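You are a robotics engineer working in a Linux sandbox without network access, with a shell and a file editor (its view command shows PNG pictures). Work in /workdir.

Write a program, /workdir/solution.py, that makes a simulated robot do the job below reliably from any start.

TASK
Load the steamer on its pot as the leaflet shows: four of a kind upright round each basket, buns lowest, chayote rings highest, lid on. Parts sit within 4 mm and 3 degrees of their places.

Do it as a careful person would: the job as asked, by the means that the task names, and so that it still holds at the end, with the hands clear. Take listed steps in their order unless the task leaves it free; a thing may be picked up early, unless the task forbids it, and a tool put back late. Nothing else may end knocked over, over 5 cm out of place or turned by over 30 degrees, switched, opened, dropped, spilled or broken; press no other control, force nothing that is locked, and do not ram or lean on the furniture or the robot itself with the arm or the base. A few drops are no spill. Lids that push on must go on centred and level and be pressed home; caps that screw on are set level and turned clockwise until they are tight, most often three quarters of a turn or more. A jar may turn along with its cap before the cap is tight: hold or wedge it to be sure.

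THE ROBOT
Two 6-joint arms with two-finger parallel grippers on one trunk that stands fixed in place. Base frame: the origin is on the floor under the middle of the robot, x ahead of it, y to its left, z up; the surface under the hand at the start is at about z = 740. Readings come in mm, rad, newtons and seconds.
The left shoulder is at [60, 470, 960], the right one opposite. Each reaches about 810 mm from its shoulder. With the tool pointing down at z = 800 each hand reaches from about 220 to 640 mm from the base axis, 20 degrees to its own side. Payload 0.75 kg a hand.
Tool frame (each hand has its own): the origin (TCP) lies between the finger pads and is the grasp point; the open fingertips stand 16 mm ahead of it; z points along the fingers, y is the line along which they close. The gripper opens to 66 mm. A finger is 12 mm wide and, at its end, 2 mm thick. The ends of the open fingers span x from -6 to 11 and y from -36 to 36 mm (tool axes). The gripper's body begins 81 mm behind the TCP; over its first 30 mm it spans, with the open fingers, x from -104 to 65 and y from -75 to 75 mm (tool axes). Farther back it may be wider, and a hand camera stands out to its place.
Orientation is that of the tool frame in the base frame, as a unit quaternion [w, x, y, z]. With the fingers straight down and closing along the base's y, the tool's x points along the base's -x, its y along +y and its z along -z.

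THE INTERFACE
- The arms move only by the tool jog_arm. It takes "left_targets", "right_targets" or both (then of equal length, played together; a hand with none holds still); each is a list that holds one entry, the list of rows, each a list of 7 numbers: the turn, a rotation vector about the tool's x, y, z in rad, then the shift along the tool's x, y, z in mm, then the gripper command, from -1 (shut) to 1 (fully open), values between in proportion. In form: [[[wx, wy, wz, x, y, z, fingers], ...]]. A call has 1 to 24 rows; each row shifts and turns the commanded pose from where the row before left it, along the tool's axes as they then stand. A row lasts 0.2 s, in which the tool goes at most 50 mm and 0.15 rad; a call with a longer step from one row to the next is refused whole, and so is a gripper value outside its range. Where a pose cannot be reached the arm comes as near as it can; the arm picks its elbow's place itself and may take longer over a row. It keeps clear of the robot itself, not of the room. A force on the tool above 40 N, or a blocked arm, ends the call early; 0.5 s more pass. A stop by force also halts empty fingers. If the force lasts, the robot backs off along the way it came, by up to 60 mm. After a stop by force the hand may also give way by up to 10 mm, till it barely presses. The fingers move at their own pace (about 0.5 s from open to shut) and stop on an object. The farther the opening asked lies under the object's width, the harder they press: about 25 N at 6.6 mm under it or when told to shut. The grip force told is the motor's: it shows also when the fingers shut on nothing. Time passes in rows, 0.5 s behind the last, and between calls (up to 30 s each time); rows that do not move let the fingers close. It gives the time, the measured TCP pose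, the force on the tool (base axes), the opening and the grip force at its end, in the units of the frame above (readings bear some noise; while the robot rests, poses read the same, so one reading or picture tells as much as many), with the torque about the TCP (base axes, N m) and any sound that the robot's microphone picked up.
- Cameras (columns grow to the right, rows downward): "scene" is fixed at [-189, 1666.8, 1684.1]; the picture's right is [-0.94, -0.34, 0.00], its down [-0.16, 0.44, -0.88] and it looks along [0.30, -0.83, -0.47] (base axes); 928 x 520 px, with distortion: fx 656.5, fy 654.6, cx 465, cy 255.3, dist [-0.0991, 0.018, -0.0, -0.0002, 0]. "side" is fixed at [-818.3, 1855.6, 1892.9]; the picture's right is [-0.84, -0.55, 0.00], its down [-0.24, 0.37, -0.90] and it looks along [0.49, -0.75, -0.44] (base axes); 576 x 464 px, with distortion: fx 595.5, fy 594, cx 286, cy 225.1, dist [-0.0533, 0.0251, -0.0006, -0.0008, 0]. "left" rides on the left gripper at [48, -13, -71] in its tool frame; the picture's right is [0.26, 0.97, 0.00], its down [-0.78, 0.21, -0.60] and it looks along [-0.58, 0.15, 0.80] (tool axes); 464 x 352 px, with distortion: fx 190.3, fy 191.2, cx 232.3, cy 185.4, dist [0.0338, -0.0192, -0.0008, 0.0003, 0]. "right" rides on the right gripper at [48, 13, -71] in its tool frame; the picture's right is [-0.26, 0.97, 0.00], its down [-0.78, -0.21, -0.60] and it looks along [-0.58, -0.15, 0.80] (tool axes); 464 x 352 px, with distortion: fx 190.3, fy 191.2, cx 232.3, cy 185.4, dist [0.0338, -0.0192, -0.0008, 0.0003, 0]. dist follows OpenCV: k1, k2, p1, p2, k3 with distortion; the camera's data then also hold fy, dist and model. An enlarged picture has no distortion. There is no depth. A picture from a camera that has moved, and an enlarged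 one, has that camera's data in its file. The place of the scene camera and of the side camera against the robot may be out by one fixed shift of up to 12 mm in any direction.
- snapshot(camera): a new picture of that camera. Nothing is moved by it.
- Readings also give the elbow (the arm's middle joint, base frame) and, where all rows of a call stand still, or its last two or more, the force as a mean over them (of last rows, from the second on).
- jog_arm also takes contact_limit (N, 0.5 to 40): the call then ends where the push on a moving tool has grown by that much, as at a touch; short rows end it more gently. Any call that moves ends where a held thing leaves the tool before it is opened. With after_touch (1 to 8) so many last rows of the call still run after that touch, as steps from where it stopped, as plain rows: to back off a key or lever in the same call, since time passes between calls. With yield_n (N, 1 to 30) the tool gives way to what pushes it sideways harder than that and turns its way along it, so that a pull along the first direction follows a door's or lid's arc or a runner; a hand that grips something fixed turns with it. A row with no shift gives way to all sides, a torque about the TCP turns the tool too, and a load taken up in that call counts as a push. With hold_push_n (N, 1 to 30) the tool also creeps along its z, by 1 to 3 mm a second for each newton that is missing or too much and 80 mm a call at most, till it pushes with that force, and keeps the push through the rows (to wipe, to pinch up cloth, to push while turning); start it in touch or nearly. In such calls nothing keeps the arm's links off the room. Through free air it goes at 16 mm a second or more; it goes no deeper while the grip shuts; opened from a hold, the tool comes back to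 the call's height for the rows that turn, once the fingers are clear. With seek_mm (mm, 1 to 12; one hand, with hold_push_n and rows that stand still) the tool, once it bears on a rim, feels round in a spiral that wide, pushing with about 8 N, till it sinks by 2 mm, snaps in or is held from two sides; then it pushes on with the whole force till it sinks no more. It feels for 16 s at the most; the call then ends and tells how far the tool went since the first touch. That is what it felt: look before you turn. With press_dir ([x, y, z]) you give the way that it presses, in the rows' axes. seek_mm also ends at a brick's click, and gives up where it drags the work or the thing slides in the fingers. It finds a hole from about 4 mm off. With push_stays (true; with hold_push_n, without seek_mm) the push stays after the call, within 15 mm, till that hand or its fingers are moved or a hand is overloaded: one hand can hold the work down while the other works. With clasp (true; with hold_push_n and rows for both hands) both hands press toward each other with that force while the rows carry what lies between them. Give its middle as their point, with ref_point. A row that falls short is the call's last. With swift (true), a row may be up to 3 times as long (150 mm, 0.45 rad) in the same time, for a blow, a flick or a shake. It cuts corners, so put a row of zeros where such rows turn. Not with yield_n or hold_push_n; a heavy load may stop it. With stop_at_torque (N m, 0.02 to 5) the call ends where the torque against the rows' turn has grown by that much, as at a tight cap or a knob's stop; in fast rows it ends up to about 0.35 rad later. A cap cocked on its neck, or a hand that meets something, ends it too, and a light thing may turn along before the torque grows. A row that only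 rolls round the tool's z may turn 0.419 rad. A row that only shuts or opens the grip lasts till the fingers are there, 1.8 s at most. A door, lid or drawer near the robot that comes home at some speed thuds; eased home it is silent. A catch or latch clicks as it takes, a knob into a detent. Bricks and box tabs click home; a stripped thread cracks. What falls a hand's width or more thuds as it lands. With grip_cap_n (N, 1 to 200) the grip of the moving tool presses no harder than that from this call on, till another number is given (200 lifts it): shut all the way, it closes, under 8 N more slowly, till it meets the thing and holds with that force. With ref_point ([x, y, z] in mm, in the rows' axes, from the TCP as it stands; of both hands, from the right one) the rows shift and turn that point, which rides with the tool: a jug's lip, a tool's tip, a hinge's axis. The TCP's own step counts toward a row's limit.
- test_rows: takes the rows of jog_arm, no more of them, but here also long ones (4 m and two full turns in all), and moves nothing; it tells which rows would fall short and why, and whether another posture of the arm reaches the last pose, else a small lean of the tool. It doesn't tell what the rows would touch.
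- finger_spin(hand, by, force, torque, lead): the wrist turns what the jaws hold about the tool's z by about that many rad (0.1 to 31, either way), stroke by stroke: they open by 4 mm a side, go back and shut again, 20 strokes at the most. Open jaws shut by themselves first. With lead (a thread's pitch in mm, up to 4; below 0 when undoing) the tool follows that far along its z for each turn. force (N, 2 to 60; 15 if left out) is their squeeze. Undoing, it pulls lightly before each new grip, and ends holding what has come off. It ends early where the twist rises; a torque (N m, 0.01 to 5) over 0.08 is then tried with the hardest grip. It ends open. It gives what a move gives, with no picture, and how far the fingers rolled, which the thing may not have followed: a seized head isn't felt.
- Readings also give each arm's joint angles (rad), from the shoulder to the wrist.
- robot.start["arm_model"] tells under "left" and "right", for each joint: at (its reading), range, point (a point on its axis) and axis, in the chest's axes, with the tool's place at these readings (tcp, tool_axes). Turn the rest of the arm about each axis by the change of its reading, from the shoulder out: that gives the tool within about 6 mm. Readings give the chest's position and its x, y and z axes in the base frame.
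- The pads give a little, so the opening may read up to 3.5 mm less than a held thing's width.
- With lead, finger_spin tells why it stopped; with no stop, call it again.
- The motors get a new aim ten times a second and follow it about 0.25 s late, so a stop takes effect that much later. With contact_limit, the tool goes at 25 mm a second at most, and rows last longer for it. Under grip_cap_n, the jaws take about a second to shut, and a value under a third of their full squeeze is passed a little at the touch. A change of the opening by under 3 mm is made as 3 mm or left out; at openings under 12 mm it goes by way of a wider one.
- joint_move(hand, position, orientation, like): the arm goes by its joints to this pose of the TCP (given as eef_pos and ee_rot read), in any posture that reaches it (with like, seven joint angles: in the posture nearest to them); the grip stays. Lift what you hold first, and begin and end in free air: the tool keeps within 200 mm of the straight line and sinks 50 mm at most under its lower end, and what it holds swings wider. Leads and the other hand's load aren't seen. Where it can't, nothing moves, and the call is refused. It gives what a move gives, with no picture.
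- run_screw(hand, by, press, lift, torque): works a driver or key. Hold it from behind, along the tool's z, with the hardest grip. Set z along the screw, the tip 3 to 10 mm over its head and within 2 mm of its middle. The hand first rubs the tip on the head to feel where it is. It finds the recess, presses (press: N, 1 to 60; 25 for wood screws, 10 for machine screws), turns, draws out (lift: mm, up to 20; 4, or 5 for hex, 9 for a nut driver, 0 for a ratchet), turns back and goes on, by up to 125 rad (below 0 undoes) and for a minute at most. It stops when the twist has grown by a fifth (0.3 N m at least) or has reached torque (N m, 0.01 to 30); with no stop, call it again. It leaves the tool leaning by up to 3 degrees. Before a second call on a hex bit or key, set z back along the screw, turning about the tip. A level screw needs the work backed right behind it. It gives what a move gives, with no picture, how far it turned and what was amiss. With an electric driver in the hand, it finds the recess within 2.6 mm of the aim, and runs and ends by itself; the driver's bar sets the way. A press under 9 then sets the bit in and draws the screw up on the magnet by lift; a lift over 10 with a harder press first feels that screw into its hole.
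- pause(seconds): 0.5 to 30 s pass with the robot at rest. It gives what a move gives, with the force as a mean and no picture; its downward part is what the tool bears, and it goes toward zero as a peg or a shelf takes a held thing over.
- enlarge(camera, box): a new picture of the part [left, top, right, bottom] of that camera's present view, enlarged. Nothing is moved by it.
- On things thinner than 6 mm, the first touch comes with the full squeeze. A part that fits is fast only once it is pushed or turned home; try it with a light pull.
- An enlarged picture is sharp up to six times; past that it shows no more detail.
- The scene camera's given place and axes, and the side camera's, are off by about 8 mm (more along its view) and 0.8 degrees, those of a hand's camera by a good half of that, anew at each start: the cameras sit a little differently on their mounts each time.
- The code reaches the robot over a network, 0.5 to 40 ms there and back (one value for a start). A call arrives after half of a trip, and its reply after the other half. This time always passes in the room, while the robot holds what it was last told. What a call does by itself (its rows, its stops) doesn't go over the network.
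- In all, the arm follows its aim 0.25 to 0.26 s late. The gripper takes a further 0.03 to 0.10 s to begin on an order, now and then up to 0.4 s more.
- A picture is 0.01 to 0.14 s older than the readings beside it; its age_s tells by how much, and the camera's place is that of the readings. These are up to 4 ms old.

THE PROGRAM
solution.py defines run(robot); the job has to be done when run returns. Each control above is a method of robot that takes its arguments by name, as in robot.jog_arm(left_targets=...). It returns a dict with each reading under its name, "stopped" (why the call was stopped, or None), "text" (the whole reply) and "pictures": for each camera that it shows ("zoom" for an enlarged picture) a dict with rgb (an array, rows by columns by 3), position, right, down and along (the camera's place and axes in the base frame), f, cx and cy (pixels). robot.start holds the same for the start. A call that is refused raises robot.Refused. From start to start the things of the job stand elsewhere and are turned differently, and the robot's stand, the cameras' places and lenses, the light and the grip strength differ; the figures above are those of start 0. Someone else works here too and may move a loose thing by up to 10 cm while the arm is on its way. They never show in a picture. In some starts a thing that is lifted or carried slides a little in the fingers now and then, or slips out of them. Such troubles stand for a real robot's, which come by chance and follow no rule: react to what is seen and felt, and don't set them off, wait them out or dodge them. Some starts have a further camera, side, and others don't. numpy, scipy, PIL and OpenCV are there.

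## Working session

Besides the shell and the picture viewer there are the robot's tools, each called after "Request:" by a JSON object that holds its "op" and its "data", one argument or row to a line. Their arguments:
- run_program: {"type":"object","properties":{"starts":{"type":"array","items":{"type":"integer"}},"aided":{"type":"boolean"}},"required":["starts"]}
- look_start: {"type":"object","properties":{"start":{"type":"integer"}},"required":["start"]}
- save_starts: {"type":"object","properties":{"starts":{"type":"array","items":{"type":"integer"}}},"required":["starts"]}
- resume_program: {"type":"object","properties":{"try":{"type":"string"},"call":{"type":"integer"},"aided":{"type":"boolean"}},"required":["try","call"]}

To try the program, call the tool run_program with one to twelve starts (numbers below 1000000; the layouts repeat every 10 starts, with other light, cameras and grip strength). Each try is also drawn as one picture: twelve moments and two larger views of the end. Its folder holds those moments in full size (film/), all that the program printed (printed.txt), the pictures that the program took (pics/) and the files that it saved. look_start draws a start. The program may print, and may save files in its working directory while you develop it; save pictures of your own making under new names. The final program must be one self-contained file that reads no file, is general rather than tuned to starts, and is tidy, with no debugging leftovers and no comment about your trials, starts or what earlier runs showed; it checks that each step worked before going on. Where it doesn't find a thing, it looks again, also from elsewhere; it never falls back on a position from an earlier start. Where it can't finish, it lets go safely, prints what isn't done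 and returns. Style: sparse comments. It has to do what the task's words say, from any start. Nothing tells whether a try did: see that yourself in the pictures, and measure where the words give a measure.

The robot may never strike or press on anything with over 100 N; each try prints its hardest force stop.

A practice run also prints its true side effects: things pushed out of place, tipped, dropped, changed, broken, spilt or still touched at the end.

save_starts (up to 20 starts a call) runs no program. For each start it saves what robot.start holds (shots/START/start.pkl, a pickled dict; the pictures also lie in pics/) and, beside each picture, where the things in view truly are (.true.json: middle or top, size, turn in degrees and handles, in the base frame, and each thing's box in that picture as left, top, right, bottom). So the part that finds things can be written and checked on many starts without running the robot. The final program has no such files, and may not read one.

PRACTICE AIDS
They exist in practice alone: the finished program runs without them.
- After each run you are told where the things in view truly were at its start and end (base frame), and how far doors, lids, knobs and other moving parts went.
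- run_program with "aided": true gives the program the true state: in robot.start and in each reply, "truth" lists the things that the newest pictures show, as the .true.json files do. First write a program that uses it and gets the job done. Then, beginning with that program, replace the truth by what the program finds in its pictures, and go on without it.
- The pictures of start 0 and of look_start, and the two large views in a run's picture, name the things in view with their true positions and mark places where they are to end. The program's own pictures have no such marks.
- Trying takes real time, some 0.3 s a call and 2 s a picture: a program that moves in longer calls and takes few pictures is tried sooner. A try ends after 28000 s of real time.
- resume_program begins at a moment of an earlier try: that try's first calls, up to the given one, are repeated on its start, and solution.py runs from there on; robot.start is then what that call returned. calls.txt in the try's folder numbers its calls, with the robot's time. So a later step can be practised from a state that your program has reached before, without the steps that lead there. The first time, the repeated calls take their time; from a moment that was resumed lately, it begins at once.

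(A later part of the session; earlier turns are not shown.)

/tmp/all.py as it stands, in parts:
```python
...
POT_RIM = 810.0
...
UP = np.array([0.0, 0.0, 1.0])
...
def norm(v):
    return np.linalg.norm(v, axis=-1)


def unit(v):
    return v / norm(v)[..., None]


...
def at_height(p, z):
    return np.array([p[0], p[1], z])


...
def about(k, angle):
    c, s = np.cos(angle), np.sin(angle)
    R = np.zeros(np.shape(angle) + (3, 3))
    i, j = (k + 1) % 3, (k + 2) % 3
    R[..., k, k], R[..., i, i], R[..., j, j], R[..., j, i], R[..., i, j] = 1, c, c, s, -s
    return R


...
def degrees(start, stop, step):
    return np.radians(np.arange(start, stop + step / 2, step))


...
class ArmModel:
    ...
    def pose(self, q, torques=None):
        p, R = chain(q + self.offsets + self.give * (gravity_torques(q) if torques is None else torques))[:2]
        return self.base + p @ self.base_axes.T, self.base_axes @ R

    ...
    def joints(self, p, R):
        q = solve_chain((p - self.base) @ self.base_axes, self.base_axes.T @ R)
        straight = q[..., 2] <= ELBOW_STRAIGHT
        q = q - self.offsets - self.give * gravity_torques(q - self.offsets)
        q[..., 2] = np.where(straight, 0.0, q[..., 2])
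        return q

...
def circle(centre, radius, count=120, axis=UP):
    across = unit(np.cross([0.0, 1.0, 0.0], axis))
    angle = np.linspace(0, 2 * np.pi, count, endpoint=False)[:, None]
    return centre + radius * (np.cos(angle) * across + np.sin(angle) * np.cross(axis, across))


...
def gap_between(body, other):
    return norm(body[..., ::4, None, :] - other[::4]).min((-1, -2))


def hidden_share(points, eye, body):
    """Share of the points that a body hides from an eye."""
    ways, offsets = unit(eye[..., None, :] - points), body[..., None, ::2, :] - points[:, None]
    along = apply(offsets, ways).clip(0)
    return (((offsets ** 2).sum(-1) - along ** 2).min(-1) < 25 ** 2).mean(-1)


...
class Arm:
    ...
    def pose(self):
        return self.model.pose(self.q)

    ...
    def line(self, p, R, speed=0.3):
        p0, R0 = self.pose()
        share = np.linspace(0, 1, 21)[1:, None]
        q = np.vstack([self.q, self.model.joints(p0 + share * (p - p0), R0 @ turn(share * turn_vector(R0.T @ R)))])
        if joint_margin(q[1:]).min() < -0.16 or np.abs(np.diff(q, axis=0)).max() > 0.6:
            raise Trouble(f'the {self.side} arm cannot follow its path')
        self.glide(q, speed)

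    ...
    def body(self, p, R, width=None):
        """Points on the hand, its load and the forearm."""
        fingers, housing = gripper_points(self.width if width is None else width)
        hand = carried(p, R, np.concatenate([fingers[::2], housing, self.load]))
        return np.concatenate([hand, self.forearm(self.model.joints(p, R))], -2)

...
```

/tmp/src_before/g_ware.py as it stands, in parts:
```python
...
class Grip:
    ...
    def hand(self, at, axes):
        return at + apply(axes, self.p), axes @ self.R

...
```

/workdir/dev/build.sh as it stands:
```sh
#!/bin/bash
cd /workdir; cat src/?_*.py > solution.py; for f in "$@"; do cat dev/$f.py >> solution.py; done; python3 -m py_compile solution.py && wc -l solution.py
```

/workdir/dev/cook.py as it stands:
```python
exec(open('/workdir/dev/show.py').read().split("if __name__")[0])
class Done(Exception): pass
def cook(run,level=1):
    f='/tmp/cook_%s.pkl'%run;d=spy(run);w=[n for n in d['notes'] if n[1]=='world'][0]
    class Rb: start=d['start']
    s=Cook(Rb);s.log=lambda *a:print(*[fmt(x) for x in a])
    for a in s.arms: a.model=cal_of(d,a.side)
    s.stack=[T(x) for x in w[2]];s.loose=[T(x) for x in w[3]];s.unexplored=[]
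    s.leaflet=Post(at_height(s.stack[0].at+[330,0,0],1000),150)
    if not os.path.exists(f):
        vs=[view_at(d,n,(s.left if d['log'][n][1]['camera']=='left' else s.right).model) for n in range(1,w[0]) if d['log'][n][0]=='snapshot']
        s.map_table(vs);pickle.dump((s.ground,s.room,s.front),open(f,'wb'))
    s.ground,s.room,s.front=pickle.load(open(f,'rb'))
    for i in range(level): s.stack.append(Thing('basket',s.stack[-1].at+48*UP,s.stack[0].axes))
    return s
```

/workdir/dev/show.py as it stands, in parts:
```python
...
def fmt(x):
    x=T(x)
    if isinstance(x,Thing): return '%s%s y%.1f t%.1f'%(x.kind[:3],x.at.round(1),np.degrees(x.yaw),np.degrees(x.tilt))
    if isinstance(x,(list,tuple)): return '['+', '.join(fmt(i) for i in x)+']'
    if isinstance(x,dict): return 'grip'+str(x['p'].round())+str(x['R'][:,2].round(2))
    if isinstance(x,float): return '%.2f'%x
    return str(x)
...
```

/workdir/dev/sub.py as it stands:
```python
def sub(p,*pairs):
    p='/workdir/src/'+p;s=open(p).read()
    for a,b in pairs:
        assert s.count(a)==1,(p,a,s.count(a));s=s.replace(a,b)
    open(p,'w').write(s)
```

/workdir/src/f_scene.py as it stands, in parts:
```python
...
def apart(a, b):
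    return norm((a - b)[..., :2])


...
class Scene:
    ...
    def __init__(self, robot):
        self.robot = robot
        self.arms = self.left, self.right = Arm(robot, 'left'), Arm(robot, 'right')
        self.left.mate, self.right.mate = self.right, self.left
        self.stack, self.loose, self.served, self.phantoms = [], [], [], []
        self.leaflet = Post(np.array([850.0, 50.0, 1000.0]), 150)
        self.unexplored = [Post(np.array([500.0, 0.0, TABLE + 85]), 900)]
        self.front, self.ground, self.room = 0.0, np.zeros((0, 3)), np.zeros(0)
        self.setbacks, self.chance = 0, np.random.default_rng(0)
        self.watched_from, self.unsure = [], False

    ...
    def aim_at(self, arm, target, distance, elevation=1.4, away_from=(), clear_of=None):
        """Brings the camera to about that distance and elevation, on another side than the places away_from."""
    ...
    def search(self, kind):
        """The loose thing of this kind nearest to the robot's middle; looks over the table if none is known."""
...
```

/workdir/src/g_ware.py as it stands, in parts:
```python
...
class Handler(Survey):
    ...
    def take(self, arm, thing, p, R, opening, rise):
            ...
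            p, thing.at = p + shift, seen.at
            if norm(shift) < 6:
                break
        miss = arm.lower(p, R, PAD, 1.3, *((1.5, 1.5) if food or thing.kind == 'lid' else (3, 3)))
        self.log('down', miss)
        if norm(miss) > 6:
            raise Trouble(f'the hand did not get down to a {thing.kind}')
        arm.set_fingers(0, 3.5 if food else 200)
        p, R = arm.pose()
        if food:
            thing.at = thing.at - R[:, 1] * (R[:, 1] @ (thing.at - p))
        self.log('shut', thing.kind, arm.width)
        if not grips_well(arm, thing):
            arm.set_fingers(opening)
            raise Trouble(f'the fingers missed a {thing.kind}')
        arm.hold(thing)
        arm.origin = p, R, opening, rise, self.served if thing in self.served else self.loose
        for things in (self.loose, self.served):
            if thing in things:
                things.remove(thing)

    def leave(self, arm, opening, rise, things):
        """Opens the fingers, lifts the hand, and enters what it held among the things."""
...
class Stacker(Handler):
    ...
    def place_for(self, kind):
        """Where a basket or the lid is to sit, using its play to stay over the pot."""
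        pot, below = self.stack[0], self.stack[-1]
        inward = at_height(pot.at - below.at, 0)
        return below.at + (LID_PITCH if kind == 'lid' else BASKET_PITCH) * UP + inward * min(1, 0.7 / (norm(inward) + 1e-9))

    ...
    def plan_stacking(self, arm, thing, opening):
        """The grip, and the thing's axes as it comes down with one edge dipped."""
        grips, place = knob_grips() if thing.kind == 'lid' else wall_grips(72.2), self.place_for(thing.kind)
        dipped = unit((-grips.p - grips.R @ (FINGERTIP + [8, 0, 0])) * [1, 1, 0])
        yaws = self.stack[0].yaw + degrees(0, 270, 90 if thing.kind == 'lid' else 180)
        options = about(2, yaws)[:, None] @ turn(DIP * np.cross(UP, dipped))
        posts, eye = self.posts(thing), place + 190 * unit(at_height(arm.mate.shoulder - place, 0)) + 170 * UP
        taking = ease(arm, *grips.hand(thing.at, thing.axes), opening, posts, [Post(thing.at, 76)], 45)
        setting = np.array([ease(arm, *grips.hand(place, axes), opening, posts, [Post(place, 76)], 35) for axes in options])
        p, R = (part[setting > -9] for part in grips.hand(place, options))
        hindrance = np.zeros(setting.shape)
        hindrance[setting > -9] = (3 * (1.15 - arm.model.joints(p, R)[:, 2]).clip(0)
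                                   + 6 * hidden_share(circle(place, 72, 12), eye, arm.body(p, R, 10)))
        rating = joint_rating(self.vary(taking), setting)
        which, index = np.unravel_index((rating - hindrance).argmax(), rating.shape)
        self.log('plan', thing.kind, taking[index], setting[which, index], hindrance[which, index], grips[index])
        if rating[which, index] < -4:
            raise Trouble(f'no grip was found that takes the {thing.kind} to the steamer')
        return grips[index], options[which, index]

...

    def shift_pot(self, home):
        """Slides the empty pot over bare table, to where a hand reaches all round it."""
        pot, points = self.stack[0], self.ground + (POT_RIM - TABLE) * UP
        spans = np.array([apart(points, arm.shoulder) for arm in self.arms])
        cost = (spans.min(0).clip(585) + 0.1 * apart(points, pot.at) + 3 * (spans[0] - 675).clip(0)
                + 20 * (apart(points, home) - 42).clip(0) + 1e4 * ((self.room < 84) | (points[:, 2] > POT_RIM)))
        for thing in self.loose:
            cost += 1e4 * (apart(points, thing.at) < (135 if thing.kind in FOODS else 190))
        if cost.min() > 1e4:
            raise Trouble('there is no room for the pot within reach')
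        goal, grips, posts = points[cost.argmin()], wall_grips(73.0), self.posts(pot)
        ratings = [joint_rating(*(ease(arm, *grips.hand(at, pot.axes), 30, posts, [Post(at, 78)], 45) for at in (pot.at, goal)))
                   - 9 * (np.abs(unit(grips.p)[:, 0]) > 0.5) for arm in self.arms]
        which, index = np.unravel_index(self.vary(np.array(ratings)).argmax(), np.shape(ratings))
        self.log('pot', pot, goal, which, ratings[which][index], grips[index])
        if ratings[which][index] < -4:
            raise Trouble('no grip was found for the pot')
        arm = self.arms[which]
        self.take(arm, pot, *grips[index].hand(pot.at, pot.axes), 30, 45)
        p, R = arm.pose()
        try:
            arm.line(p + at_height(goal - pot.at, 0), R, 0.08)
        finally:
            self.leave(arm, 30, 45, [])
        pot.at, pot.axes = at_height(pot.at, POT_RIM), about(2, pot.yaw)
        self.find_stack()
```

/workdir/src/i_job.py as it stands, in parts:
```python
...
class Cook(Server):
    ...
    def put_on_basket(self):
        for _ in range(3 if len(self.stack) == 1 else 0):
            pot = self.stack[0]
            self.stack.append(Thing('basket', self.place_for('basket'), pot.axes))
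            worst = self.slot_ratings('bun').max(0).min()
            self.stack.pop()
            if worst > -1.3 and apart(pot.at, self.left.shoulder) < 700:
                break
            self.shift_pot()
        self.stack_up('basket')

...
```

```bash
cd /workdir; python3 - <<'E'
exec(open('dev/sub.py').read())
sub('g_ware.py',("def shift_pot(self, home):","def shift_pot(self):"),
("""        spans = np.array([apart(points, arm.shoulder) for arm in self.arms])
""","""        spans, home = np.array([apart(points, arm.shoulder) for arm in self.arms]), pot.at - sum(self.shifts)
"""),
("""        p, R = arm.pose()
        try:
            arm.line(p + at_height(goal - pot.at, 0), R, 0.08)
        finally:
            self.leave(arm, 30, 45, [])
        pot.at, pot.axes = at_height(pot.at, POT_RIM), about(2, pot.yaw)
""","""        (p, R), start = arm.pose(), pot.at
        try:
            arm.line(p + at_height(goal - start, 0), R, 0.08)
        finally:
            self.leave(arm, 30, 45, [])
            pot.at, pot.axes = at_height(pot.at, POT_RIM), about(2, pot.yaw)
            self.shifts.append(pot.at - start)
"""))
sub('f_scene.py',("self.watched_from, self.unsure = [], False","self.watched_from, self.shifts, self.unsure = [], [], False"))
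sub('i_job.py',("for _ in range(3 if len(self.stack) == 1 else 0):","while len(self.stack) == 1 and len(self.shifts) < 3:"))
E
dev/build.sh spy; cat > /tmp/y11.py <<'E'
exec(open('/workdir/dev/cook.py').read())
for i in range(10):
    for level,kind in ((0,'basket'),(2,'basket'),(3,'lid')):
        s=cook('020_start%d'%i,level);th=s.search(kind);t0=time.time();got=[]
        s.log=lambda *a:got.append(a)
        grip,axes=s.plan_stacking(s.left,th,38 if kind=='lid' else 22);t1=time.time()
        clear_of=s.left.body(*grip.hand(s.place_for(kind)+25*UP,axes),10)
        def mv(arm,p,R,**k): 
            eye=p+R@arm.model.camera_at;tg=s.stack[-1].at+55*UP
            print(i,level,*[fmt(x) for x in got[0][2:]],'q2 %.2f'%s.left.model.joints(*grip.hand(s.place_for(kind),axes))[2],'eye d%.0f e%.0f hid %.2f gap %.0f'%(norm(eye-tg),np.degrees(np.arcsin(unit(eye-tg)[2])),hidden_share(circle(tg,72,12),eye,clear_of),gap_between(arm.body(p,R),clear_of)),'%.1fs %.1fs'%(t1-t0,time.time()-t1))
        s.move=mv;s.aim_at(s.right,s.stack[-1].at+55*UP,240,.72,[],clear_of)
E
python3 /tmp/y11.py
```

```text
2329 solution.py
0 0 5.80 5.78 1.16 Grip(p=array([ 51.31,  51.18, -11.85]), R=array([[ 0.63, -0.77,  0.11],
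       [-0.75, -0.64, -0.13],
       [ 0.17,  0.  , -0.98]])) q2 1.10 eye d240 e40 hid 0.17 gap 88 0.1s 0.1s
0 2 5.80 5.79 1.50 Grip(p=array([ 11.88, -71.22, -10.64]), R=array([[ 0.97,  0.17, -0.17],
       [ 0.17, -0.98, -0.03],
       [-0.17,  0.  , -0.98]])) q2 1.26 eye d240 e35 hid 0.17 gap 81 0.1s 0.1s
0 3 5.69 5.63 2.01 Grip(p=array([-0.95,  5.37, 20.82]), R=array([[ 0.17, -0.98,  0.04],
       [-0.95, -0.17, -0.25],
       [ 0.26,  0.  , -0.97]])) q2 0.98 eye d276 e35 hid 0.25 gap 95 0.1s 0.0s
1 0 5.79 5.79 1.64 Grip(p=array([-68.07, -24.07, -10.64]), R=array([[ 0.34, -0.94, -0.06],
       [-0.93, -0.34,  0.16],
       [-0.17,  0.  , -0.98]])) q2 1.10 eye d240 e40 hid 0.17 gap 86 0.1s 0.1s
1 2 5.58 5.58 1.62 Grip(p=array([-72.2 ,  -2.18, -10.77]), R=array([[-0.  , -1.  ,  0.  ],
       [-0.94,  0.  ,  0.34],
       [-0.34,  0.  , -0.94]])) q2 1.11 eye d240 e40 hid 0.17 gap 89 0.1s 0.1s
1 3 5.17 5.21 2.00 Grip(p=array([-0.84,  2.31, 22.38]), R=array([[-0.26,  0.94,  0.22],
       [ 0.72,  0.34, -0.6 ],
       [-0.64,  0.  , -0.77]])) q2 1.16 eye d240 e35 hid 0.25 gap 87 0.1s 0.1s
2 0 5.79 5.79 1.50 Grip(p=array([-62.86, -35.52, -10.64]), R=array([[ 0.49, -0.87, -0.09],
       [-0.85, -0.5 ,  0.15],
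       [-0.17,  0.  , -0.98]])) q2 1.25 eye d240 e40 hid 0.17 gap 88 0.1s 0.1s
2 2 5.79 5.79 1.71 Grip(p=array([-62.86, -35.52, -10.64]), R=array([[ 0.49, -0.87, -0.09],
       [-0.85, -0.5 ,  0.15],
       [-0.17,  0.  , -0.98]])) q2 1.08 eye d240 e40 hid 0.17 gap 88 0.1s 0.0s
2 3 5.38 5.42 2.13 Grip(p=array([-0.74,  0.62, 22.68]), R=array([[-0.66,  0.64,  0.38],
       [ 0.56,  0.77, -0.32],
       [-0.5 ,  0.  , -0.87]])) q2 1.11 eye d276 e35 hid 0.33 gap 78 0.1s 0.0s
3 0 5.80 5.79 1.71 Grip(p=array([ 71.22,  11.88, -10.64]), R=array([[-0.17,  0.98,  0.03],
       [ 0.97,  0.17, -0.17],
       [-0.17,  0.  , -0.98]])) q2 1.08 eye d240 e40 hid 0.17 gap 85 0.1s 0.0s
3 2 5.59 5.58 1.70 Grip(p=array([ 71.48, -10.39, -10.77]), R=array([[ 0.16,  0.98, -0.06],
       [ 0.93, -0.17, -0.34],
       [-0.34,  0.  , -0.94]])) q2 1.08 eye d276 e35 hid 0.17 gap 117 0.1s 0.0s
3 3 5.17 5.21 2.00 Grip(p=array([-2.13, -1.23, 22.38]), R=array([[-0.66, -0.5 ,  0.56],
       [-0.38,  0.87,  0.32],
       [-0.64,  0.  , -0.77]])) q2 1.17 eye d276 e30 hid 0.33 gap 92 0.1s 0.0s
4 0 5.97 5.95 1.00 Grip(p=array([-71.71,  -9.09, -11.  ]), R=array([[ 0.17, -0.98, -0.  ],
       [-0.98, -0.17,  0.  ],
       [-0.  ,  0.  , -1.  ]])) q2 1.26 eye d240 e40 hid 0.17 gap 80 0.1s 0.0s
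4 2 5.97 5.95 1.20 Grip(p=array([-71.71,  -9.09, -11.  ]), R=array([[ 0.17, -0.98, -0.  ],
       [-0.98, -0.17,  0.  ],
       [-0.  ,  0.  , -1.  ]])) q2 1.08 eye d240 e35 hid 0.17 gap 85 0.1s 0.0s
4 3 5.59 5.53 1.72 Grip(p=array([ 1.05, -5.93, 20.32]), R=array([[-0.16,  0.98, -0.06],
       [ 0.93,  0.17,  0.34],
       [ 0.34,  0.  , -0.94]])) q2 1.08 eye d276 e35 hid 0.25 gap 93 0.1s 0.0s
5 0 5.80 5.79 1.59 Grip(p=array([-11.88,  71.22, -10.64]), R=array([[-0.97, -0.17,  0.17],
       [-0.17,  0.98,  0.03],
       [-0.17,  0.  , -0.98]])) q2 1.12 eye d240 e40 hid 0.17 gap 85 0.1s 0.1s
5 2 5.58 5.58 1.56 Grip(p=array([ 10.39,  71.48, -10.77]), R=array([[-0.93,  0.17,  0.34],
       [ 0.16,  0.98, -0.06],
       [-0.34,  0.  , -0.94]])) q2 1.13 eye d240 e40 hid 0.17 gap 89 0.1s 0.1s
5 3 5.17 5.21 2.00 Grip(p=array([-0.84,  2.31, 22.38]), R=array([[-0.26,  0.94,  0.22],
       [ 0.72,  0.34, -0.6 ],
       [-0.64,  0.  , -0.77]])) q2 1.21 eye d276 e40 hid 0.33 gap 82 0.1s 0.0s
6 0 5.01 5.36 2.37 Grip(p=array([ 68.04, -26.55, -14.89]), R=array([[-0.43, -0.87, -0.25],
       [-0.75,  0.5 , -0.43],
       [ 0.5 ,  0.  , -0.87]])) q2 0.86 eye d240 e40 hid 0.17 gap 76 0.0s 0.1s
6 2 3.56 4.80 2.60 Grip(p=array([ 66.33, -29.52, -12.49]), R=array([[ 0.38,  0.87, -0.32],
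       [ 0.66, -0.5 , -0.56],
       [-0.64,  0.  , -0.77]])) q2 0.95 eye d240 e40 hid 0.25 gap 82 0.0s 0.1s
6 3 4.65 4.53 2.82 Grip(p=array([-1.33,  3.64, 21.82]), R=array([[-0.22,  0.94,  0.26],
       [ 0.6 ,  0.34, -0.72],
       [-0.77,  0.  , -0.64]])) q2 0.88 eye d240 e40 hid 0.33 gap 104 0.0s 0.0s
7 0 5.99 5.95 1.50 Grip(p=array([-66.65, -27.98, -11.  ]), R=array([[-0.34,  0.94,  0.  ],
       [ 0.94,  0.34, -0.  ],
       [-0.  ,  0.  , -1.  ]])) q2 1.21 eye d240 e40 hid 0.17 gap 95 0.1s 0.1s
7 2 5.99 5.95 1.50 Grip(p=array([ 49.09,  53.06, -11.  ]), R=array([[-0.77,  0.64,  0.  ],
       [ 0.64,  0.77, -0.  ],
       [-0.  ,  0.  , -1.  ]])) q2 1.19 eye d240 e40 hid 0.17 gap 100 0.1s 0.1s
7 3 5.69 5.63 1.50 Grip(p=array([-5.12,  1.86, 20.82]), R=array([[ 0.91, -0.34,  0.24],
       [-0.33, -0.94, -0.09],
       [ 0.26,  0.  , -0.97]])) q2 1.25 eye d240 e35 hid 0.25 gap 81 0.3s 0.0s
8 0 5.80 5.79 1.63 Grip(p=array([-24.07,  68.07, -10.64]), R=array([[-0.93, -0.34,  0.16],
       [-0.34,  0.94,  0.06],
       [-0.17,  0.  , -0.98]])) q2 1.11 eye d240 e40 hid 0.17 gap 87 0.1s 0.1s
8 2 5.59 5.58 1.61 Grip(p=array([ -2.18,  72.2 , -10.77]), R=array([[-0.94,  0.  ,  0.34],
       [ 0.  ,  1.  ,  0.  ],
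       [-0.34,  0.  , -0.94]])) q2 1.11 eye d240 e40 hid 0.17 gap 90 0.1s 0.1s
8 3 5.17 5.21 2.00 Grip(p=array([-1.23,  2.13, 22.38]), R=array([[-0.38,  0.87,  0.32],
       [ 0.66,  0.5 , -0.56],
       [-0.64,  0.  , -0.77]])) q2 1.21 eye d240 e40 hid 0.33 gap 77 0.1s 0.1s
9 0 5.37 5.36 1.50 Grip(p=array([ 37.96,  62.4 , -14.89]), R=array([[ 0.66, -0.64,  0.38],
       [-0.56, -0.77, -0.32],
       [ 0.5 ,  0.  , -0.87]])) q2 1.18 eye d240 e40 hid 0.17 gap 83 0.1s 0.1s
9 2 5.37 5.36 1.83 Grip(p=array([ 37.96,  62.4 , -14.89]), R=array([[ 0.66, -0.64,  0.38],
       [-0.56, -0.77, -0.32],
       [ 0.5 ,  0.  , -0.87]])) q2 1.04 eye d240 e40 hid 0.17 gap 83 0.1s 0.1s
9 3 5.16 4.85 2.20 Grip(p=array([ 0.55, -3.13, 22.13]), R=array([[ 0.12, -0.98, -0.12],
       [-0.7 , -0.17,  0.7 ],
       [-0.71,  0.  , -0.71]])) q2 1.08 eye d240 e40 hid 0.33 gap 89 0.0s 0.1s/tmp/all.py:50: RuntimeWarning: invalid value encountered in divide
  return v / norm(v)[..., None]
```

```bash
cd /workdir; sed -i 's/(FINGERTIP + \[8, 0, 0\])/(FINGERTIP + [9, 0, 0])/' src/g_ware.py; dev/build.sh spy
```

```text
2329 solution.py
```

Request:
{"op": "run_program", "data": {
  "starts": [100,101,102,103,104,105,106,107,108,109],
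  "aided": true
}}

```text
start 100: the program ran to its end; ended at 1798 s after 1063 calls; force stops 0; side effects: st bun1 is still touched; picture: runs/021_start100/film.png
truly, at the start (base frame, mm): small steamer pot middle [466.0, 77.0, 775.0], turned -11.0 degrees; small bamboo basket middle [334.0, 336.0, 778.0], turned -91.0 degrees; white bun middle [497.0, -170.0, 765.0], turned -8.0 degrees; white bun middle [281.0, -222.0, 765.0], turned 173.0 degrees; white bun middle [612.0, -219.0, 755.0], turned 43.0 degrees; white bun middle [439.0, -378.0, 765.0], turned 111.0 degrees; small bamboo basket middle [500.0, 333.0, 778.0], turned -66.0 degrees; yellow pork dumpling middle [570.0, -282.0, 766.0], turned 102.0 degrees; yellow pork dumpling middle [488.0, -292.0, 766.0], turned 87.0 degrees; yellow pork dumpling middle [351.0, -378.0, 766.0], turned 96.0 degrees; yellow pork dumpling middle [536.0, -364.0, 766.0], turned -62.0 degrees; small bamboo basket middle [336.0, 502.0, 778.0], turned -41.0 degrees; stuffed chayote ring middle [464.0, -73.0, 763.0], turned 30.0 degrees; stuffed chayote ring middle [284.0, -98.0, 763.0], turned -69.0 degrees; stuffed chayote ring middle [343.0, -181.0, 763.0], turned -39.0 degrees; stuffed chayote ring middle [278.0, -407.0, 758.0], turned 35.0 degrees
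truly, at the end (base frame, mm): small steamer pot middle [466.0, 77.0, 775.0], turned -11.0 degrees; small bamboo basket middle [465.0, 77.0, 830.0], turned 169.0 degrees; white bun middle [487.0, 47.0, 829.0], turned -107.0 degrees; white bun middle [74.0, 74.0, 153.0], turned -153.0 degrees; white bun middle [284.0, -5.0, 755.0], turned -74.0 degrees; white bun middle [439.0, -378.0, 765.0], turned 111.0 degrees; small bamboo basket middle [500.0, 333.0, 778.0], turned -66.0 degrees; yellow pork dumpling middle [570.0, -282.0, 766.0], turned 102.0 degrees; yellow pork dumpling middle [488.0, -292.0, 766.0], turned 87.0 degrees; yellow pork dumpling middle [351.0, -378.0, 766.0], turned 96.0 degrees; yellow pork dumpling middle [536.0, -364.0, 766.0], turned -62.0 degrees; small bamboo basket middle [336.0, 502.0, 778.0], turned -41.0 degrees; stuffed chayote ring middle [464.0, -73.0, 763.0], turned 30.0 degrees; stuffed chayote ring middle [284.0, -98.0, 763.0], turned -69.0 degrees; stuffed chayote ring middle [343.0, -181.0, 763.0], turned -39.0 degrees; stuffed chayote ring middle [278.0, -407.0, 758.0], turned 35.0 degrees
T 140 the steamer is not where it was
T 164 the steamer is not where it was
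T 186 the steamer is not where it was
T 203 a bun has been moved
T 215 the steamer is not where it was
T 238 the steamer is not where it was
T 263 a bun is not where it was
T 273 a bun is not where it was
T 307 the steamer is not where it was
T 330 the steamer is not where it was
T 353 the steamer is not where it was
T 375 the steamer is not where it was
T 397 the steamer is not where it was
T 401 in recovery the left arm was stopped in row 20 (left hand): the held thing left the tool; the commande
A bun has slipped out of the left hand.
T 416 a bun is not where it was
T 450 the steamer is not where it was
T 473 the steamer is not where it was
T 497 the steamer is not where it was
T 521 the steamer is not where it was
T 544 the steamer is not where it was
T 565 the steamer is not where it was
T 631 the steamer is not where it was
T 652 the steamer is not where it was
T 674 the steamer is not where it was
T 697 the steamer is not where it was
T 723 the steamer is not where it was
T 746 the steamer is not where it was
T 766 the steamer is not where it was
T 787 the steamer is not where it was
T 809 the steamer is not where it was
T 832 the steamer is not where it was
T 854 the steamer is not where it was
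T 877 the steamer is not where it was
T 899 the steamer is not where it was
T 921 the steamer is not where it was
T 942 the steamer is not where it was
T 965 the steamer is not where it was
T 988 the steamer is not where it was
T 1012 the steamer is not where it was
T 1033 the steamer is not where it was
T 1054 the steamer is not where it was
Stopped because the buns did not get into their places. Not done: set four buns round it; put on the basket for the dumplings; set four dumplings round it; put on the basket for the chayotes; set four chayotes round it; put on the lid.

start 101: the program ran to its end; ended at 1285 s after 742 calls; force stops 0; side effects: none; picture: runs/021_start101/film.png
truly, at the start (base frame, mm): small steamer pot middle [481.0, 23.0, 775.0], turned -91.0 degrees; small bamboo basket middle [341.0, 272.0, 778.0], turned -95.0 degrees; white bun middle [285.0, -293.0, 765.0], turned 163.0 degrees; white bun middle [329.0, -111.0, 765.0], turned -103.0 degrees; white bun middle [367.0, -305.0, 765.0], turned -165.0 degrees; white bun middle [374.0, -429.0, 765.0], turned 20.0 degrees; small bamboo basket middle [506.0, 259.0, 778.0], turned -70.0 degrees; yellow pork dumpling middle [580.0, -348.0, 766.0], turned 34.0 degrees; yellow pork dumpling middle [447.0, -401.0, 766.0], turned 78.0 degrees; yellow pork dumpling middle [566.0, -262.0, 766.0], turned -92.0 degrees; yellow pork dumpling middle [512.0, -226.0, 766.0], turned -78.0 degrees; small bamboo basket middle [354.0, 437.0, 778.0], turned -45.0 degrees; stuffed chayote ring middle [417.0, -164.0, 763.0], turned -110.0 degrees; stuffed chayote ring middle [342.0, -367.0, 763.0], turned 104.0 degrees; stuffed chayote ring middle [260.0, -379.0, 759.0], turned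 135.0 degrees; stuffed chayote ring middle [558.0, -148.0, 763.0], turned 55.0 degrees
truly, at the end (base frame, mm): small steamer pot middle [481.0, 23.0, 775.0], turned -91.0 degrees; small bamboo basket middle [481.0, 24.0, 830.0], turned 90.0 degrees; white bun middle [508.0, 49.0, 829.0], turned 173.0 degrees; white bun middle [507.0, -4.0, 829.0], turned -62.0 degrees; white bun middle [455.0, -4.0, 829.0], turned 34.0 degrees; white bun middle [454.0, 49.0, 829.0], turned 10.0 degrees; small bamboo basket middle [480.0, 24.0, 878.0], turned -90.0 degrees; yellow pork dumpling middle [453.0, 49.0, 878.0], turned -1.0 degrees; yellow pork dumpling middle [455.0, -2.0, 878.0], turned 151.0 degrees; yellow pork dumpling middle [506.0, 50.0, 878.0], turned 81.0 degrees; yellow pork dumpling middle [508.0, -1.0, 878.0], turned 159.0 degrees; small bamboo basket middle [481.0, 24.0, 926.0], turned 91.0 degrees; stuffed chayote ring middle [456.0, 50.0, 923.0], turned -106.0 degrees; stuffed chayote ring middle [455.0, -1.0, 923.0], turned -180.0 degrees; stuffed chayote ring middle [508.0, 50.0, 923.0], turned 173.0 degrees; stuffed chayote ring middle [507.0, -3.0, 923.0], turned 6.0 degrees
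T 181 a bun is not where it was
T 321 a dumpling is not where it was
T 324 a dumpling has been moved
The steamer is loaded.

start 102: the program ran to its end; ended at 1362 s after 779 calls; force stops 0; side effects: none; picture: runs/021_start102/film.png
truly, at the start (base frame, mm): small steamer pot middle [508.0, 93.0, 775.0], turned -107.0 degrees; small bamboo basket middle [380.0, 347.0, 778.0], turned -93.0 degrees; white bun middle [430.0, -93.0, 765.0], turned -92.0 degrees; white bun middle [331.0, -317.0, 765.0], turned 137.0 degrees; white bun middle [627.0, -210.0, 765.0], turned 148.0 degrees; white bun middle [365.0, -392.0, 759.0], turned -112.0 degrees; small bamboo basket middle [546.0, 339.0, 778.0], turned -68.0 degrees; yellow pork dumpling middle [335.0, -255.0, 766.0], turned 37.0 degrees; yellow pork dumpling middle [457.0, -365.0, 766.0], turned 83.0 degrees; yellow pork dumpling middle [431.0, -218.0, 766.0], turned 102.0 degrees; yellow pork dumpling middle [541.0, -198.0, 766.0], turned 34.0 degrees; small bamboo basket middle [347.0, 514.0, 778.0], turned 86.0 degrees; stuffed chayote ring middle [652.0, -288.0, 758.0], turned -57.0 degrees; stuffed chayote ring middle [324.0, -189.0, 763.0], turned 45.0 degrees; stuffed chayote ring middle [551.0, -336.0, 763.0], turned 97.0 degrees; stuffed chayote ring middle [483.0, -91.0, 763.0], turned 79.0 degrees
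truly, at the end (base frame, mm): small steamer pot middle [508.0, 93.0, 775.0], turned -107.0 degrees; small bamboo basket middle [507.0, 92.0, 830.0], turned 73.0 degrees; white bun middle [540.0, 111.0, 829.0], turned -30.0 degrees; white bun middle [476.0, 74.0, 829.0], turned 168.0 degrees; white bun middle [526.0, 60.0, 829.0], turned 14.0 degrees; white bun middle [490.0, 125.0, 829.0], turned -147.0 degrees; small bamboo basket middle [508.0, 94.0, 878.0], turned -106.0 degrees; yellow pork dumpling middle [525.0, 62.0, 878.0], turned -92.0 degrees; yellow pork dumpling middle [491.0, 126.0, 878.0], turned 22.0 degrees; yellow pork dumpling middle [475.0, 76.0, 878.0], turned 162.0 degrees; yellow pork dumpling middle [540.0, 110.0, 878.0], turned -157.0 degrees; small bamboo basket middle [508.0, 94.0, 926.0], turned -107.0 degrees; stuffed chayote ring middle [490.0, 125.0, 923.0], turned 84.0 degrees; stuffed chayote ring middle [540.0, 112.0, 923.0], turned -123.0 degrees; stuffed chayote ring middle [526.0, 62.0, 923.0], turned -142.0 degrees; stuffed chayote ring middle [478.0, 76.0, 923.0], turned 116.0 degrees
T 150 a bun is not where it was
T 158 a bun has been moved
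T 393 a dumpling is not where it was
The steamer is loaded.

start 103: the program ran to its end; ended at 1372 s after 818 calls; force stops 0; side effects: none; picture: runs/021_start103/film.png
truly, at the start (base frame, mm): small steamer pot middle [554.0, 121.0, 775.0], turned -88.0 degrees; small bamboo basket middle [441.0, 363.0, 778.0], turned -93.0 degrees; white bun middle [430.0, -171.0, 765.0], turned 2.0 degrees; white bun middle [494.0, -362.0, 755.0], turned 121.0 degrees; white bun middle [381.0, -310.0, 765.0], turned -86.0 degrees; white bun middle [437.0, -60.0, 765.0], turned 100.0 degrees; small bamboo basket middle [607.0, 355.0, 778.0], turned -68.0 degrees; yellow pork dumpling middle [334.0, -154.0, 755.0], turned -93.0 degrees; yellow pork dumpling middle [675.0, -93.0, 766.0], turned 75.0 degrees; yellow pork dumpling middle [574.0, -257.0, 766.0], turned 137.0 degrees; yellow pork dumpling middle [397.0, -1.0, 756.0], turned -97.0 degrees; small bamboo basket middle [438.0, 597.0, 778.0], turned 177.0 degrees; stuffed chayote ring middle [511.0, -282.0, 763.0], turned -133.0 degrees; stuffed chayote ring middle [528.0, -182.0, 763.0], turned -102.0 degrees; stuffed chayote ring middle [686.0, -199.0, 763.0], turned 76.0 degrees; stuffed chayote ring middle [644.0, -301.0, 763.0], turned 155.0 degrees
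truly, at the end (base frame, mm): small steamer pot middle [554.0, 121.0, 775.0], turned -88.0 degrees; small bamboo basket middle [554.0, 121.0, 830.0], turned -88.0 degrees; white bun middle [528.0, 93.0, 829.0], turned -128.0 degrees; white bun middle [528.0, 145.0, 829.0], turned -134.0 degrees; white bun middle [581.0, 148.0, 829.0], turned 143.0 degrees; white bun middle [581.0, 95.0, 829.0], turned 121.0 degrees; small bamboo basket middle [553.0, 120.0, 878.0], turned -90.0 degrees; yellow pork dumpling middle [531.0, 96.0, 878.0], turned 37.0 degrees; yellow pork dumpling middle [527.0, 147.0, 878.0], turned 133.0 degrees; yellow pork dumpling middle [583.0, 98.0, 878.0], turned -46.0 degrees; small bamboo basket middle [555.0, 120.0, 926.0], turned -88.0 degrees; stuffed chayote ring middle [531.0, 93.0, 923.0], turned -21.0 degrees; stuffed chayote ring middle [529.0, 145.0, 923.0], turned 59.0 degrees; stuffed chayote ring middle [580.0, 147.0, 923.0], turned 172.0 degrees; stuffed chayote ring middle [583.0, 96.0, 923.0], turned -76.0 degrees; woven steamer lid middle [555.0, 119.0, 970.0], turned 2.0 degrees
T 223 a bun is not where it was
T 238 the right arm was stopped in row 5 (right hand): the held thing left the tool; the command
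A bun has slipped out of the right hand.
T 252 a bun has been moved
T 541 the basket does not sit right
The steamer is loaded.

start 104: the program ran to its end; ended at 1266 s after 747 calls; force stops 0; side effects: none; picture: runs/021_start104/film.png
truly, at the start (base frame, mm): small steamer pot middle [481.0, 135.0, 775.0], turned 76.0 degrees; small bamboo basket middle [351.0, 384.0, 778.0], turned -92.0 degrees; white bun middle [292.0, -116.0, 765.0], turned 166.0 degrees; white bun middle [281.0, -46.0, 765.0], turned -158.0 degrees; white bun middle [323.0, -175.0, 765.0], turned 37.0 degrees; white bun middle [630.0, -95.0, 753.0], turned 115.0 degrees; small bamboo basket middle [517.0, 379.0, 778.0], turned -67.0 degrees; yellow pork dumpling middle [447.0, -21.0, 766.0], turned 92.0 degrees; yellow pork dumpling middle [284.0, -252.0, 766.0], turned 152.0 degrees; yellow pork dumpling middle [497.0, -375.0, 755.0], turned -174.0 degrees; yellow pork dumpling middle [523.0, -165.0, 766.0], turned 77.0 degrees; small bamboo basket middle [356.0, 550.0, 778.0], turned -42.0 degrees; stuffed chayote ring middle [420.0, -105.0, 763.0], turned 104.0 degrees; stuffed chayote ring middle [355.0, -291.0, 763.0], turned -93.0 degrees; stuffed chayote ring middle [610.0, -216.0, 753.0], turned 74.0 degrees; stuffed chayote ring middle [425.0, -176.0, 763.0], turned 172.0 degrees
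truly, at the end (base frame, mm): small steamer pot middle [481.0, 135.0, 775.0], turned 76.0 degrees; small bamboo basket middle [480.0, 135.0, 830.0], turned 76.0 degrees; white bun middle [511.0, 154.0, 829.0], turned -80.0 degrees; white bun middle [461.0, 166.0, 829.0], turned 123.0 degrees; white bun middle [499.0, 104.0, 829.0], turned 96.0 degrees; white bun middle [449.0, 115.0, 829.0], turned -48.0 degrees; small bamboo basket middle [479.0, 135.0, 878.0], turned 76.0 degrees; yellow pork dumpling middle [448.0, 116.0, 878.0], turned -12.0 degrees; yellow pork dumpling middle [499.0, 102.0, 878.0], turned -133.0 degrees; yellow pork dumpling middle [461.0, 166.0, 878.0], turned -70.0 degrees; yellow pork dumpling middle [512.0, 155.0, 878.0], turned -7.0 degrees; small bamboo basket middle [478.0, 134.0, 926.0], turned -104.0 degrees; stuffed chayote ring middle [499.0, 102.0, 923.0], turned 104.0 degrees; stuffed chayote ring middle [460.0, 167.0, 923.0], turned -134.0 degrees; stuffed chayote ring middle [447.0, 115.0, 923.0], turned -174.0 degrees; stuffed chayote ring middle [512.0, 153.0, 923.0], turned -45.0 degrees
T 373 the left arm was stopped in row 9 (left hand): the held thing left the tool; the commanded
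A dumpling has slipped out of the left hand.
T 403 a chayote was taken for something else
The steamer is loaded.

start 105: the program ran to its end; ended at 1424 s after 790 calls; force stops 0; side effects: none; picture: runs/021_start105/film.png
truly, at the start (base frame, mm): small steamer pot middle [493.0, 39.0, 775.0], turned -173.0 degrees; small bamboo basket middle [398.0, 280.0, 778.0], turned -91.0 degrees; white bun middle [507.0, -159.0, 765.0], turned -1.0 degrees; white bun middle [326.0, -461.0, 755.0], turned -33.0 degrees; white bun middle [623.0, -200.0, 765.0], turned 142.0 degrees; white bun middle [457.0, -429.0, 765.0], turned -151.0 degrees; small bamboo basket middle [564.0, 276.0, 778.0], turned -66.0 degrees; yellow pork dumpling middle [345.0, -343.0, 766.0], turned -171.0 degrees; yellow pork dumpling middle [466.0, -371.0, 766.0], turned 128.0 degrees; yellow pork dumpling middle [332.0, -76.0, 755.0], turned -10.0 degrees; yellow pork dumpling middle [324.0, -280.0, 766.0], turned -169.0 degrees; small bamboo basket middle [402.0, 446.0, 778.0], turned -41.0 degrees; stuffed chayote ring middle [675.0, -264.0, 757.0], turned 91.0 degrees; stuffed chayote ring middle [345.0, -163.0, 763.0], turned 108.0 degrees; stuffed chayote ring middle [617.0, -424.0, 763.0], turned 95.0 degrees; stuffed chayote ring middle [585.0, -307.0, 763.0], turned -19.0 degrees
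truly, at the end (base frame, mm): small steamer pot middle [493.0, 39.0, 775.0], turned -173.0 degrees; small bamboo basket middle [492.0, 38.0, 830.0], turned -173.0 degrees; white bun middle [521.0, 16.0, 829.0], turned -173.0 degrees; white bun middle [463.0, 60.0, 829.0], turned -75.0 degrees; white bun middle [515.0, 67.0, 829.0], turned 124.0 degrees; white bun middle [470.0, 8.0, 829.0], turned -30.0 degrees; small bamboo basket middle [492.0, 39.0, 878.0], turned 8.0 degrees; yellow pork dumpling middle [515.0, 67.0, 878.0], turned 82.0 degrees; yellow pork dumpling middle [462.0, 61.0, 878.0], turned 51.0 degrees; yellow pork dumpling middle [521.0, 17.0, 878.0], turned -145.0 degrees; yellow pork dumpling middle [471.0, 9.0, 878.0], turned -99.0 degrees; small bamboo basket middle [493.0, 40.0, 926.0], turned 8.0 degrees; stuffed chayote ring middle [470.0, 10.0, 923.0], turned 57.0 degrees; stuffed chayote ring middle [522.0, 16.0, 923.0], turned 157.0 degrees; stuffed chayote ring middle [516.0, 67.0, 923.0], turned -16.0 degrees; stuffed chayote ring middle [464.0, 62.0, 923.0], turned -98.0 degrees
T 208 a bun is not where it was
T 212 a bun has been moved
The steamer is loaded.

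start 106: the program ran to its end; ended at 1076 s after 617 calls; force stops 0; side effects: none; picture: runs/021_start106/film.png
truly, at the start (base frame, mm): small steamer pot middle [542.0, -19.0, 775.0], turned -90.0 degrees; small bamboo basket middle [387.0, 203.0, 778.0], turned -88.0 degrees; white bun middle [650.0, -438.0, 765.0], turned 86.0 degrees; white bun middle [370.0, -254.0, 765.0], turned 1.0 degrees; white bun middle [488.0, -381.0, 765.0], turned -137.0 degrees; white bun middle [543.0, -474.0, 765.0], turned 61.0 degrees; small bamboo basket middle [553.0, 208.0, 778.0], turned -63.0 degrees; yellow pork dumpling middle [332.0, -142.0, 755.0], turned 6.0 degrees; yellow pork dumpling middle [551.0, -390.0, 766.0], turned -19.0 degrees; yellow pork dumpling middle [434.0, -219.0, 766.0], turned 30.0 degrees; yellow pork dumpling middle [615.0, -529.0, 755.0], turned -5.0 degrees; small bamboo basket middle [352.0, 378.0, 778.0], turned 88.0 degrees; stuffed chayote ring middle [627.0, -356.0, 763.0], turned 58.0 degrees; stuffed chayote ring middle [337.0, -469.0, 763.0], turned 26.0 degrees; stuffed chayote ring middle [520.0, -181.0, 763.0], turned 75.0 degrees; stuffed chayote ring middle [629.0, -214.0, 763.0], turned -159.0 degrees
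truly, at the end (base frame, mm): small steamer pot middle [506.0, -40.0, 775.0], turned -92.0 degrees; small bamboo basket middle [506.0, -41.0, 830.0], turned 88.0 degrees; white bun middle [481.0, -13.0, 829.0], turned -113.0 degrees; white bun middle [535.0, -15.0, 829.0], turned -154.0 degrees; white bun middle [531.0, -68.0, 829.0], turned 29.0 degrees; white bun middle [480.0, -65.0, 829.0], turned 101.0 degrees; small bamboo basket middle [506.0, -41.0, 878.0], turned -92.0 degrees; yellow pork dumpling middle [480.0, -66.0, 878.0], turned -126.0 degrees; yellow pork dumpling middle [481.0, -14.0, 878.0], turned -150.0 degrees; yellow pork dumpling middle [533.0, -17.0, 878.0], turned -96.0 degrees; yellow pork dumpling middle [532.0, -67.0, 878.0], turned 44.0 degrees; small bamboo basket middle [505.0, -40.0, 926.0], turned -92.0 degrees; stuffed chayote ring middle [530.0, -68.0, 923.0], turned -169.0 degrees; stuffed chayote ring middle [533.0, -15.0, 923.0], turned -107.0 degrees; woven steamer lid middle [505.0, -40.0, 970.0], turned 87.0 degrees; black board middle [491.0, -336.0, 745.0], turned -90.0 degrees
T 186 a bun is not where it was
The steamer is loaded.

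start 107: the program ran to its end; ended at 2985 s after 1549 calls; force stops 0; side effects: none; picture: runs/021_start107/film.png
truly, at the start (base frame, mm): small steamer pot middle [389.0, 103.0, 775.0], turned -6.0 degrees; small bamboo basket middle [351.0, 358.0, 778.0], turned -94.0 degrees; white bun middle [313.0, -24.0, 765.0], turned -179.0 degrees; white bun middle [586.0, -45.0, 765.0], turned -167.0 degrees; white bun middle [375.0, -389.0, 753.0], turned -63.0 degrees; white bun middle [254.0, -181.0, 755.0], turned -139.0 degrees; small bamboo basket middle [516.0, 345.0, 778.0], turned -69.0 degrees; yellow pork dumpling middle [367.0, -173.0, 766.0], turned 28.0 degrees; yellow pork dumpling middle [420.0, -81.0, 766.0], turned 126.0 degrees; yellow pork dumpling middle [633.0, -153.0, 755.0], turned 85.0 degrees; yellow pork dumpling middle [432.0, -326.0, 766.0], turned -92.0 degrees; small bamboo basket middle [363.0, 523.0, 778.0], turned -44.0 degrees; stuffed chayote ring middle [299.0, -108.0, 763.0], turned 33.0 degrees; stuffed chayote ring middle [234.0, -344.0, 757.0], turned -94.0 degrees; stuffed chayote ring middle [462.0, -216.0, 763.0], turned -20.0 degrees; stuffed chayote ring middle [571.0, -328.0, 763.0], turned -31.0 degrees
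truly, at the end (base frame, mm): small steamer pot middle [389.0, 103.0, 775.0], turned -6.0 degrees; small bamboo basket middle [388.0, 103.0, 830.0], turned -6.0 degrees; white bun middle [413.0, 74.0, 829.0], turned 3.0 degrees; white bun middle [418.0, 126.0, 829.0], turned -178.0 degrees; white bun middle [365.0, 131.0, 829.0], turned 83.0 degrees; white bun middle [359.0, 79.0, 829.0], turned -115.0 degrees; small bamboo basket middle [388.0, 103.0, 878.0], turned 174.0 degrees; yellow pork dumpling middle [417.0, 126.0, 878.0], turned -172.0 degrees; yellow pork dumpling middle [361.0, 79.0, 878.0], turned -155.0 degrees; yellow pork dumpling middle [368.0, 131.0, 878.0], turned -140.0 degrees; yellow pork dumpling middle [413.0, 72.0, 878.0], turned 64.0 degrees; small bamboo basket middle [363.0, 523.0, 778.0], turned -44.0 degrees; stuffed chayote ring middle [299.0, -108.0, 763.0], turned 33.0 degrees; stuffed chayote ring middle [234.0, -344.0, 757.0], turned -94.0 degrees; stuffed chayote ring middle [462.0, -216.0, 763.0], turned -20.0 degrees; stuffed chayote ring middle [571.0, -328.0, 763.0], turned -31.0 degrees
T 177 a bun is not where it was
T 228 a bun is not where it was
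T 499 a bun is not where it was
T 1397 a dumpling is not where it was
Stopped because the dumplings did not get into their places. Not done: set four dumplings round it; put on the basket for the chayotes; set four chayotes round it; put on the lid.

start 108: the program ran to its end; ended at 1411 s after 766 calls; force stops 0; side effects: none; picture: runs/021_start108/film.png
truly, at the start (base frame, mm): small steamer pot middle [474.0, 22.0, 775.0], turned -3.0 degrees; small bamboo basket middle [397.0, 238.0, 778.0], turned -96.0 degrees; white bun middle [494.0, -510.0, 755.0], turned 111.0 degrees; white bun middle [405.0, -328.0, 765.0], turned 174.0 degrees; white bun middle [339.0, -359.0, 765.0], turned -155.0 degrees; white bun middle [482.0, -395.0, 765.0], turned -47.0 degrees; small bamboo basket middle [562.0, 219.0, 778.0], turned -71.0 degrees; yellow pork dumpling middle [627.0, -246.0, 766.0], turned -131.0 degrees; yellow pork dumpling middle [562.0, -346.0, 766.0], turned -10.0 degrees; yellow pork dumpling middle [546.0, -529.0, 755.0], turned 176.0 degrees; yellow pork dumpling middle [305.0, -226.0, 756.0], turned -75.0 degrees; small bamboo basket middle [415.0, 403.0, 778.0], turned -46.0 degrees; stuffed chayote ring middle [614.0, -178.0, 763.0], turned -172.0 degrees; stuffed chayote ring middle [518.0, -232.0, 763.0], turned -179.0 degrees; stuffed chayote ring middle [308.0, -419.0, 759.0], turned -160.0 degrees; stuffed chayote ring middle [323.0, -503.0, 759.0], turned -162.0 degrees
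truly, at the end (base frame, mm): small steamer pot middle [474.0, 22.0, 775.0], turned -3.0 degrees; small bamboo basket middle [474.0, 21.0, 830.0], turned 176.0 degrees; white bun middle [449.0, 49.0, 829.0], turned 63.0 degrees; white bun middle [498.0, -4.0, 829.0], turned -54.0 degrees; white bun middle [447.0, -3.0, 829.0], turned 152.0 degrees; white bun middle [501.0, 46.0, 829.0], turned -140.0 degrees; small bamboo basket middle [474.0, 20.0, 878.0], turned 177.0 degrees; yellow pork dumpling middle [500.0, 46.0, 878.0], turned -104.0 degrees; yellow pork dumpling middle [445.0, -2.0, 878.0], turned 94.0 degrees; yellow pork dumpling middle [497.0, -5.0, 878.0], turned -21.0 degrees; yellow pork dumpling middle [449.0, 47.0, 878.0], turned -160.0 degrees; small bamboo basket middle [474.0, 20.0, 926.0], turned -3.0 degrees; stuffed chayote ring middle [498.0, -6.0, 923.0], turned 141.0 degrees; stuffed chayote ring middle [449.0, 49.0, 923.0], turned -43.0 degrees; stuffed chayote ring middle [501.0, 46.0, 923.0], turned 22.0 degrees; stuffed chayote ring middle [446.0, -3.0, 923.0], turned -171.0 degrees
T 174 a bun is not where it was
T 178 a bun has been moved
The steamer is loaded.

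start 109: the program ran to its end; ended at 1268 s after 729 calls; force stops 0; side effects: none; picture: runs/021_start109/film.png
truly, at the start (base frame, mm): small steamer pot middle [481.0, -34.0, 775.0], turned 9.0 degrees; small bamboo basket middle [381.0, 214.0, 778.0], turned -93.0 degrees; white bun middle [292.0, -443.0, 759.0], turned 94.0 degrees; white bun middle [505.0, -493.0, 765.0], turned 9.0 degrees; white bun middle [402.0, -239.0, 765.0], turned 96.0 degrees; white bun middle [402.0, -483.0, 765.0], turned 174.0 degrees; small bamboo basket middle [547.0, 206.0, 778.0], turned -68.0 degrees; yellow pork dumpling middle [638.0, -251.0, 766.0], turned -70.0 degrees; yellow pork dumpling middle [668.0, -442.0, 755.0], turned -88.0 degrees; yellow pork dumpling middle [341.0, -503.0, 756.0], turned 160.0 degrees; yellow pork dumpling middle [489.0, -411.0, 766.0], turned -168.0 degrees; small bamboo basket middle [356.0, 455.0, 775.0], turned 3.0 degrees; stuffed chayote ring middle [652.0, -312.0, 759.0], turned 108.0 degrees; stuffed chayote ring middle [553.0, -261.0, 763.0], turned -93.0 degrees; stuffed chayote ring middle [419.0, -342.0, 763.0], turned -103.0 degrees; stuffed chayote ring middle [589.0, -495.0, 763.0], turned -177.0 degrees
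truly, at the end (base frame, mm): small steamer pot middle [481.0, -34.0, 775.0], turned 9.0 degrees; small bamboo basket middle [480.0, -34.0, 830.0], turned -171.0 degrees; white bun middle [509.0, -56.0, 829.0], turned -44.0 degrees; white bun middle [458.0, -64.0, 829.0], turned 58.0 degrees; small bamboo basket middle [480.0, -34.0, 878.0], turned 9.0 degrees; yellow pork dumpling middle [459.0, -63.0, 878.0], turned -29.0 degrees; yellow pork dumpling middle [508.0, -55.0, 878.0], turned 134.0 degrees; yellow pork dumpling middle [449.0, -14.0, 878.0], turned 90.0 degrees; yellow pork dumpling middle [501.0, -4.0, 878.0], turned -137.0 degrees; small bamboo basket middle [480.0, -33.0, 926.0], turned -171.0 degrees; stuffed chayote ring middle [450.0, -11.0, 923.0], turned -173.0 degrees; stuffed chayote ring middle [503.0, -4.0, 923.0], turned -1.0 degrees; stuffed chayote ring middle [510.0, -55.0, 923.0], turned -78.0 degrees; woven steamer lid middle [480.0, -32.0, 970.0], turned 9.0 degrees; black board middle [476.0, -335.0, 745.0], turned -95.0 degrees; blue board middle [468.0, 293.0, 745.0], turned -93.0 degrees
T 180 a bun is not where it was
T 464 the right arm was stopped in row 8 (right hand): the held thing left the tool; the command
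A chayote has slipped out of the right hand.
T 471 a chayote has been moved
T 484 the hand did not get down to a chayote
T 681 the left arm was stopped in row 6 (left hand): the held thing left the tool; the commanded
A lid has slipped out of the left hand.
The steamer is loaded.
```

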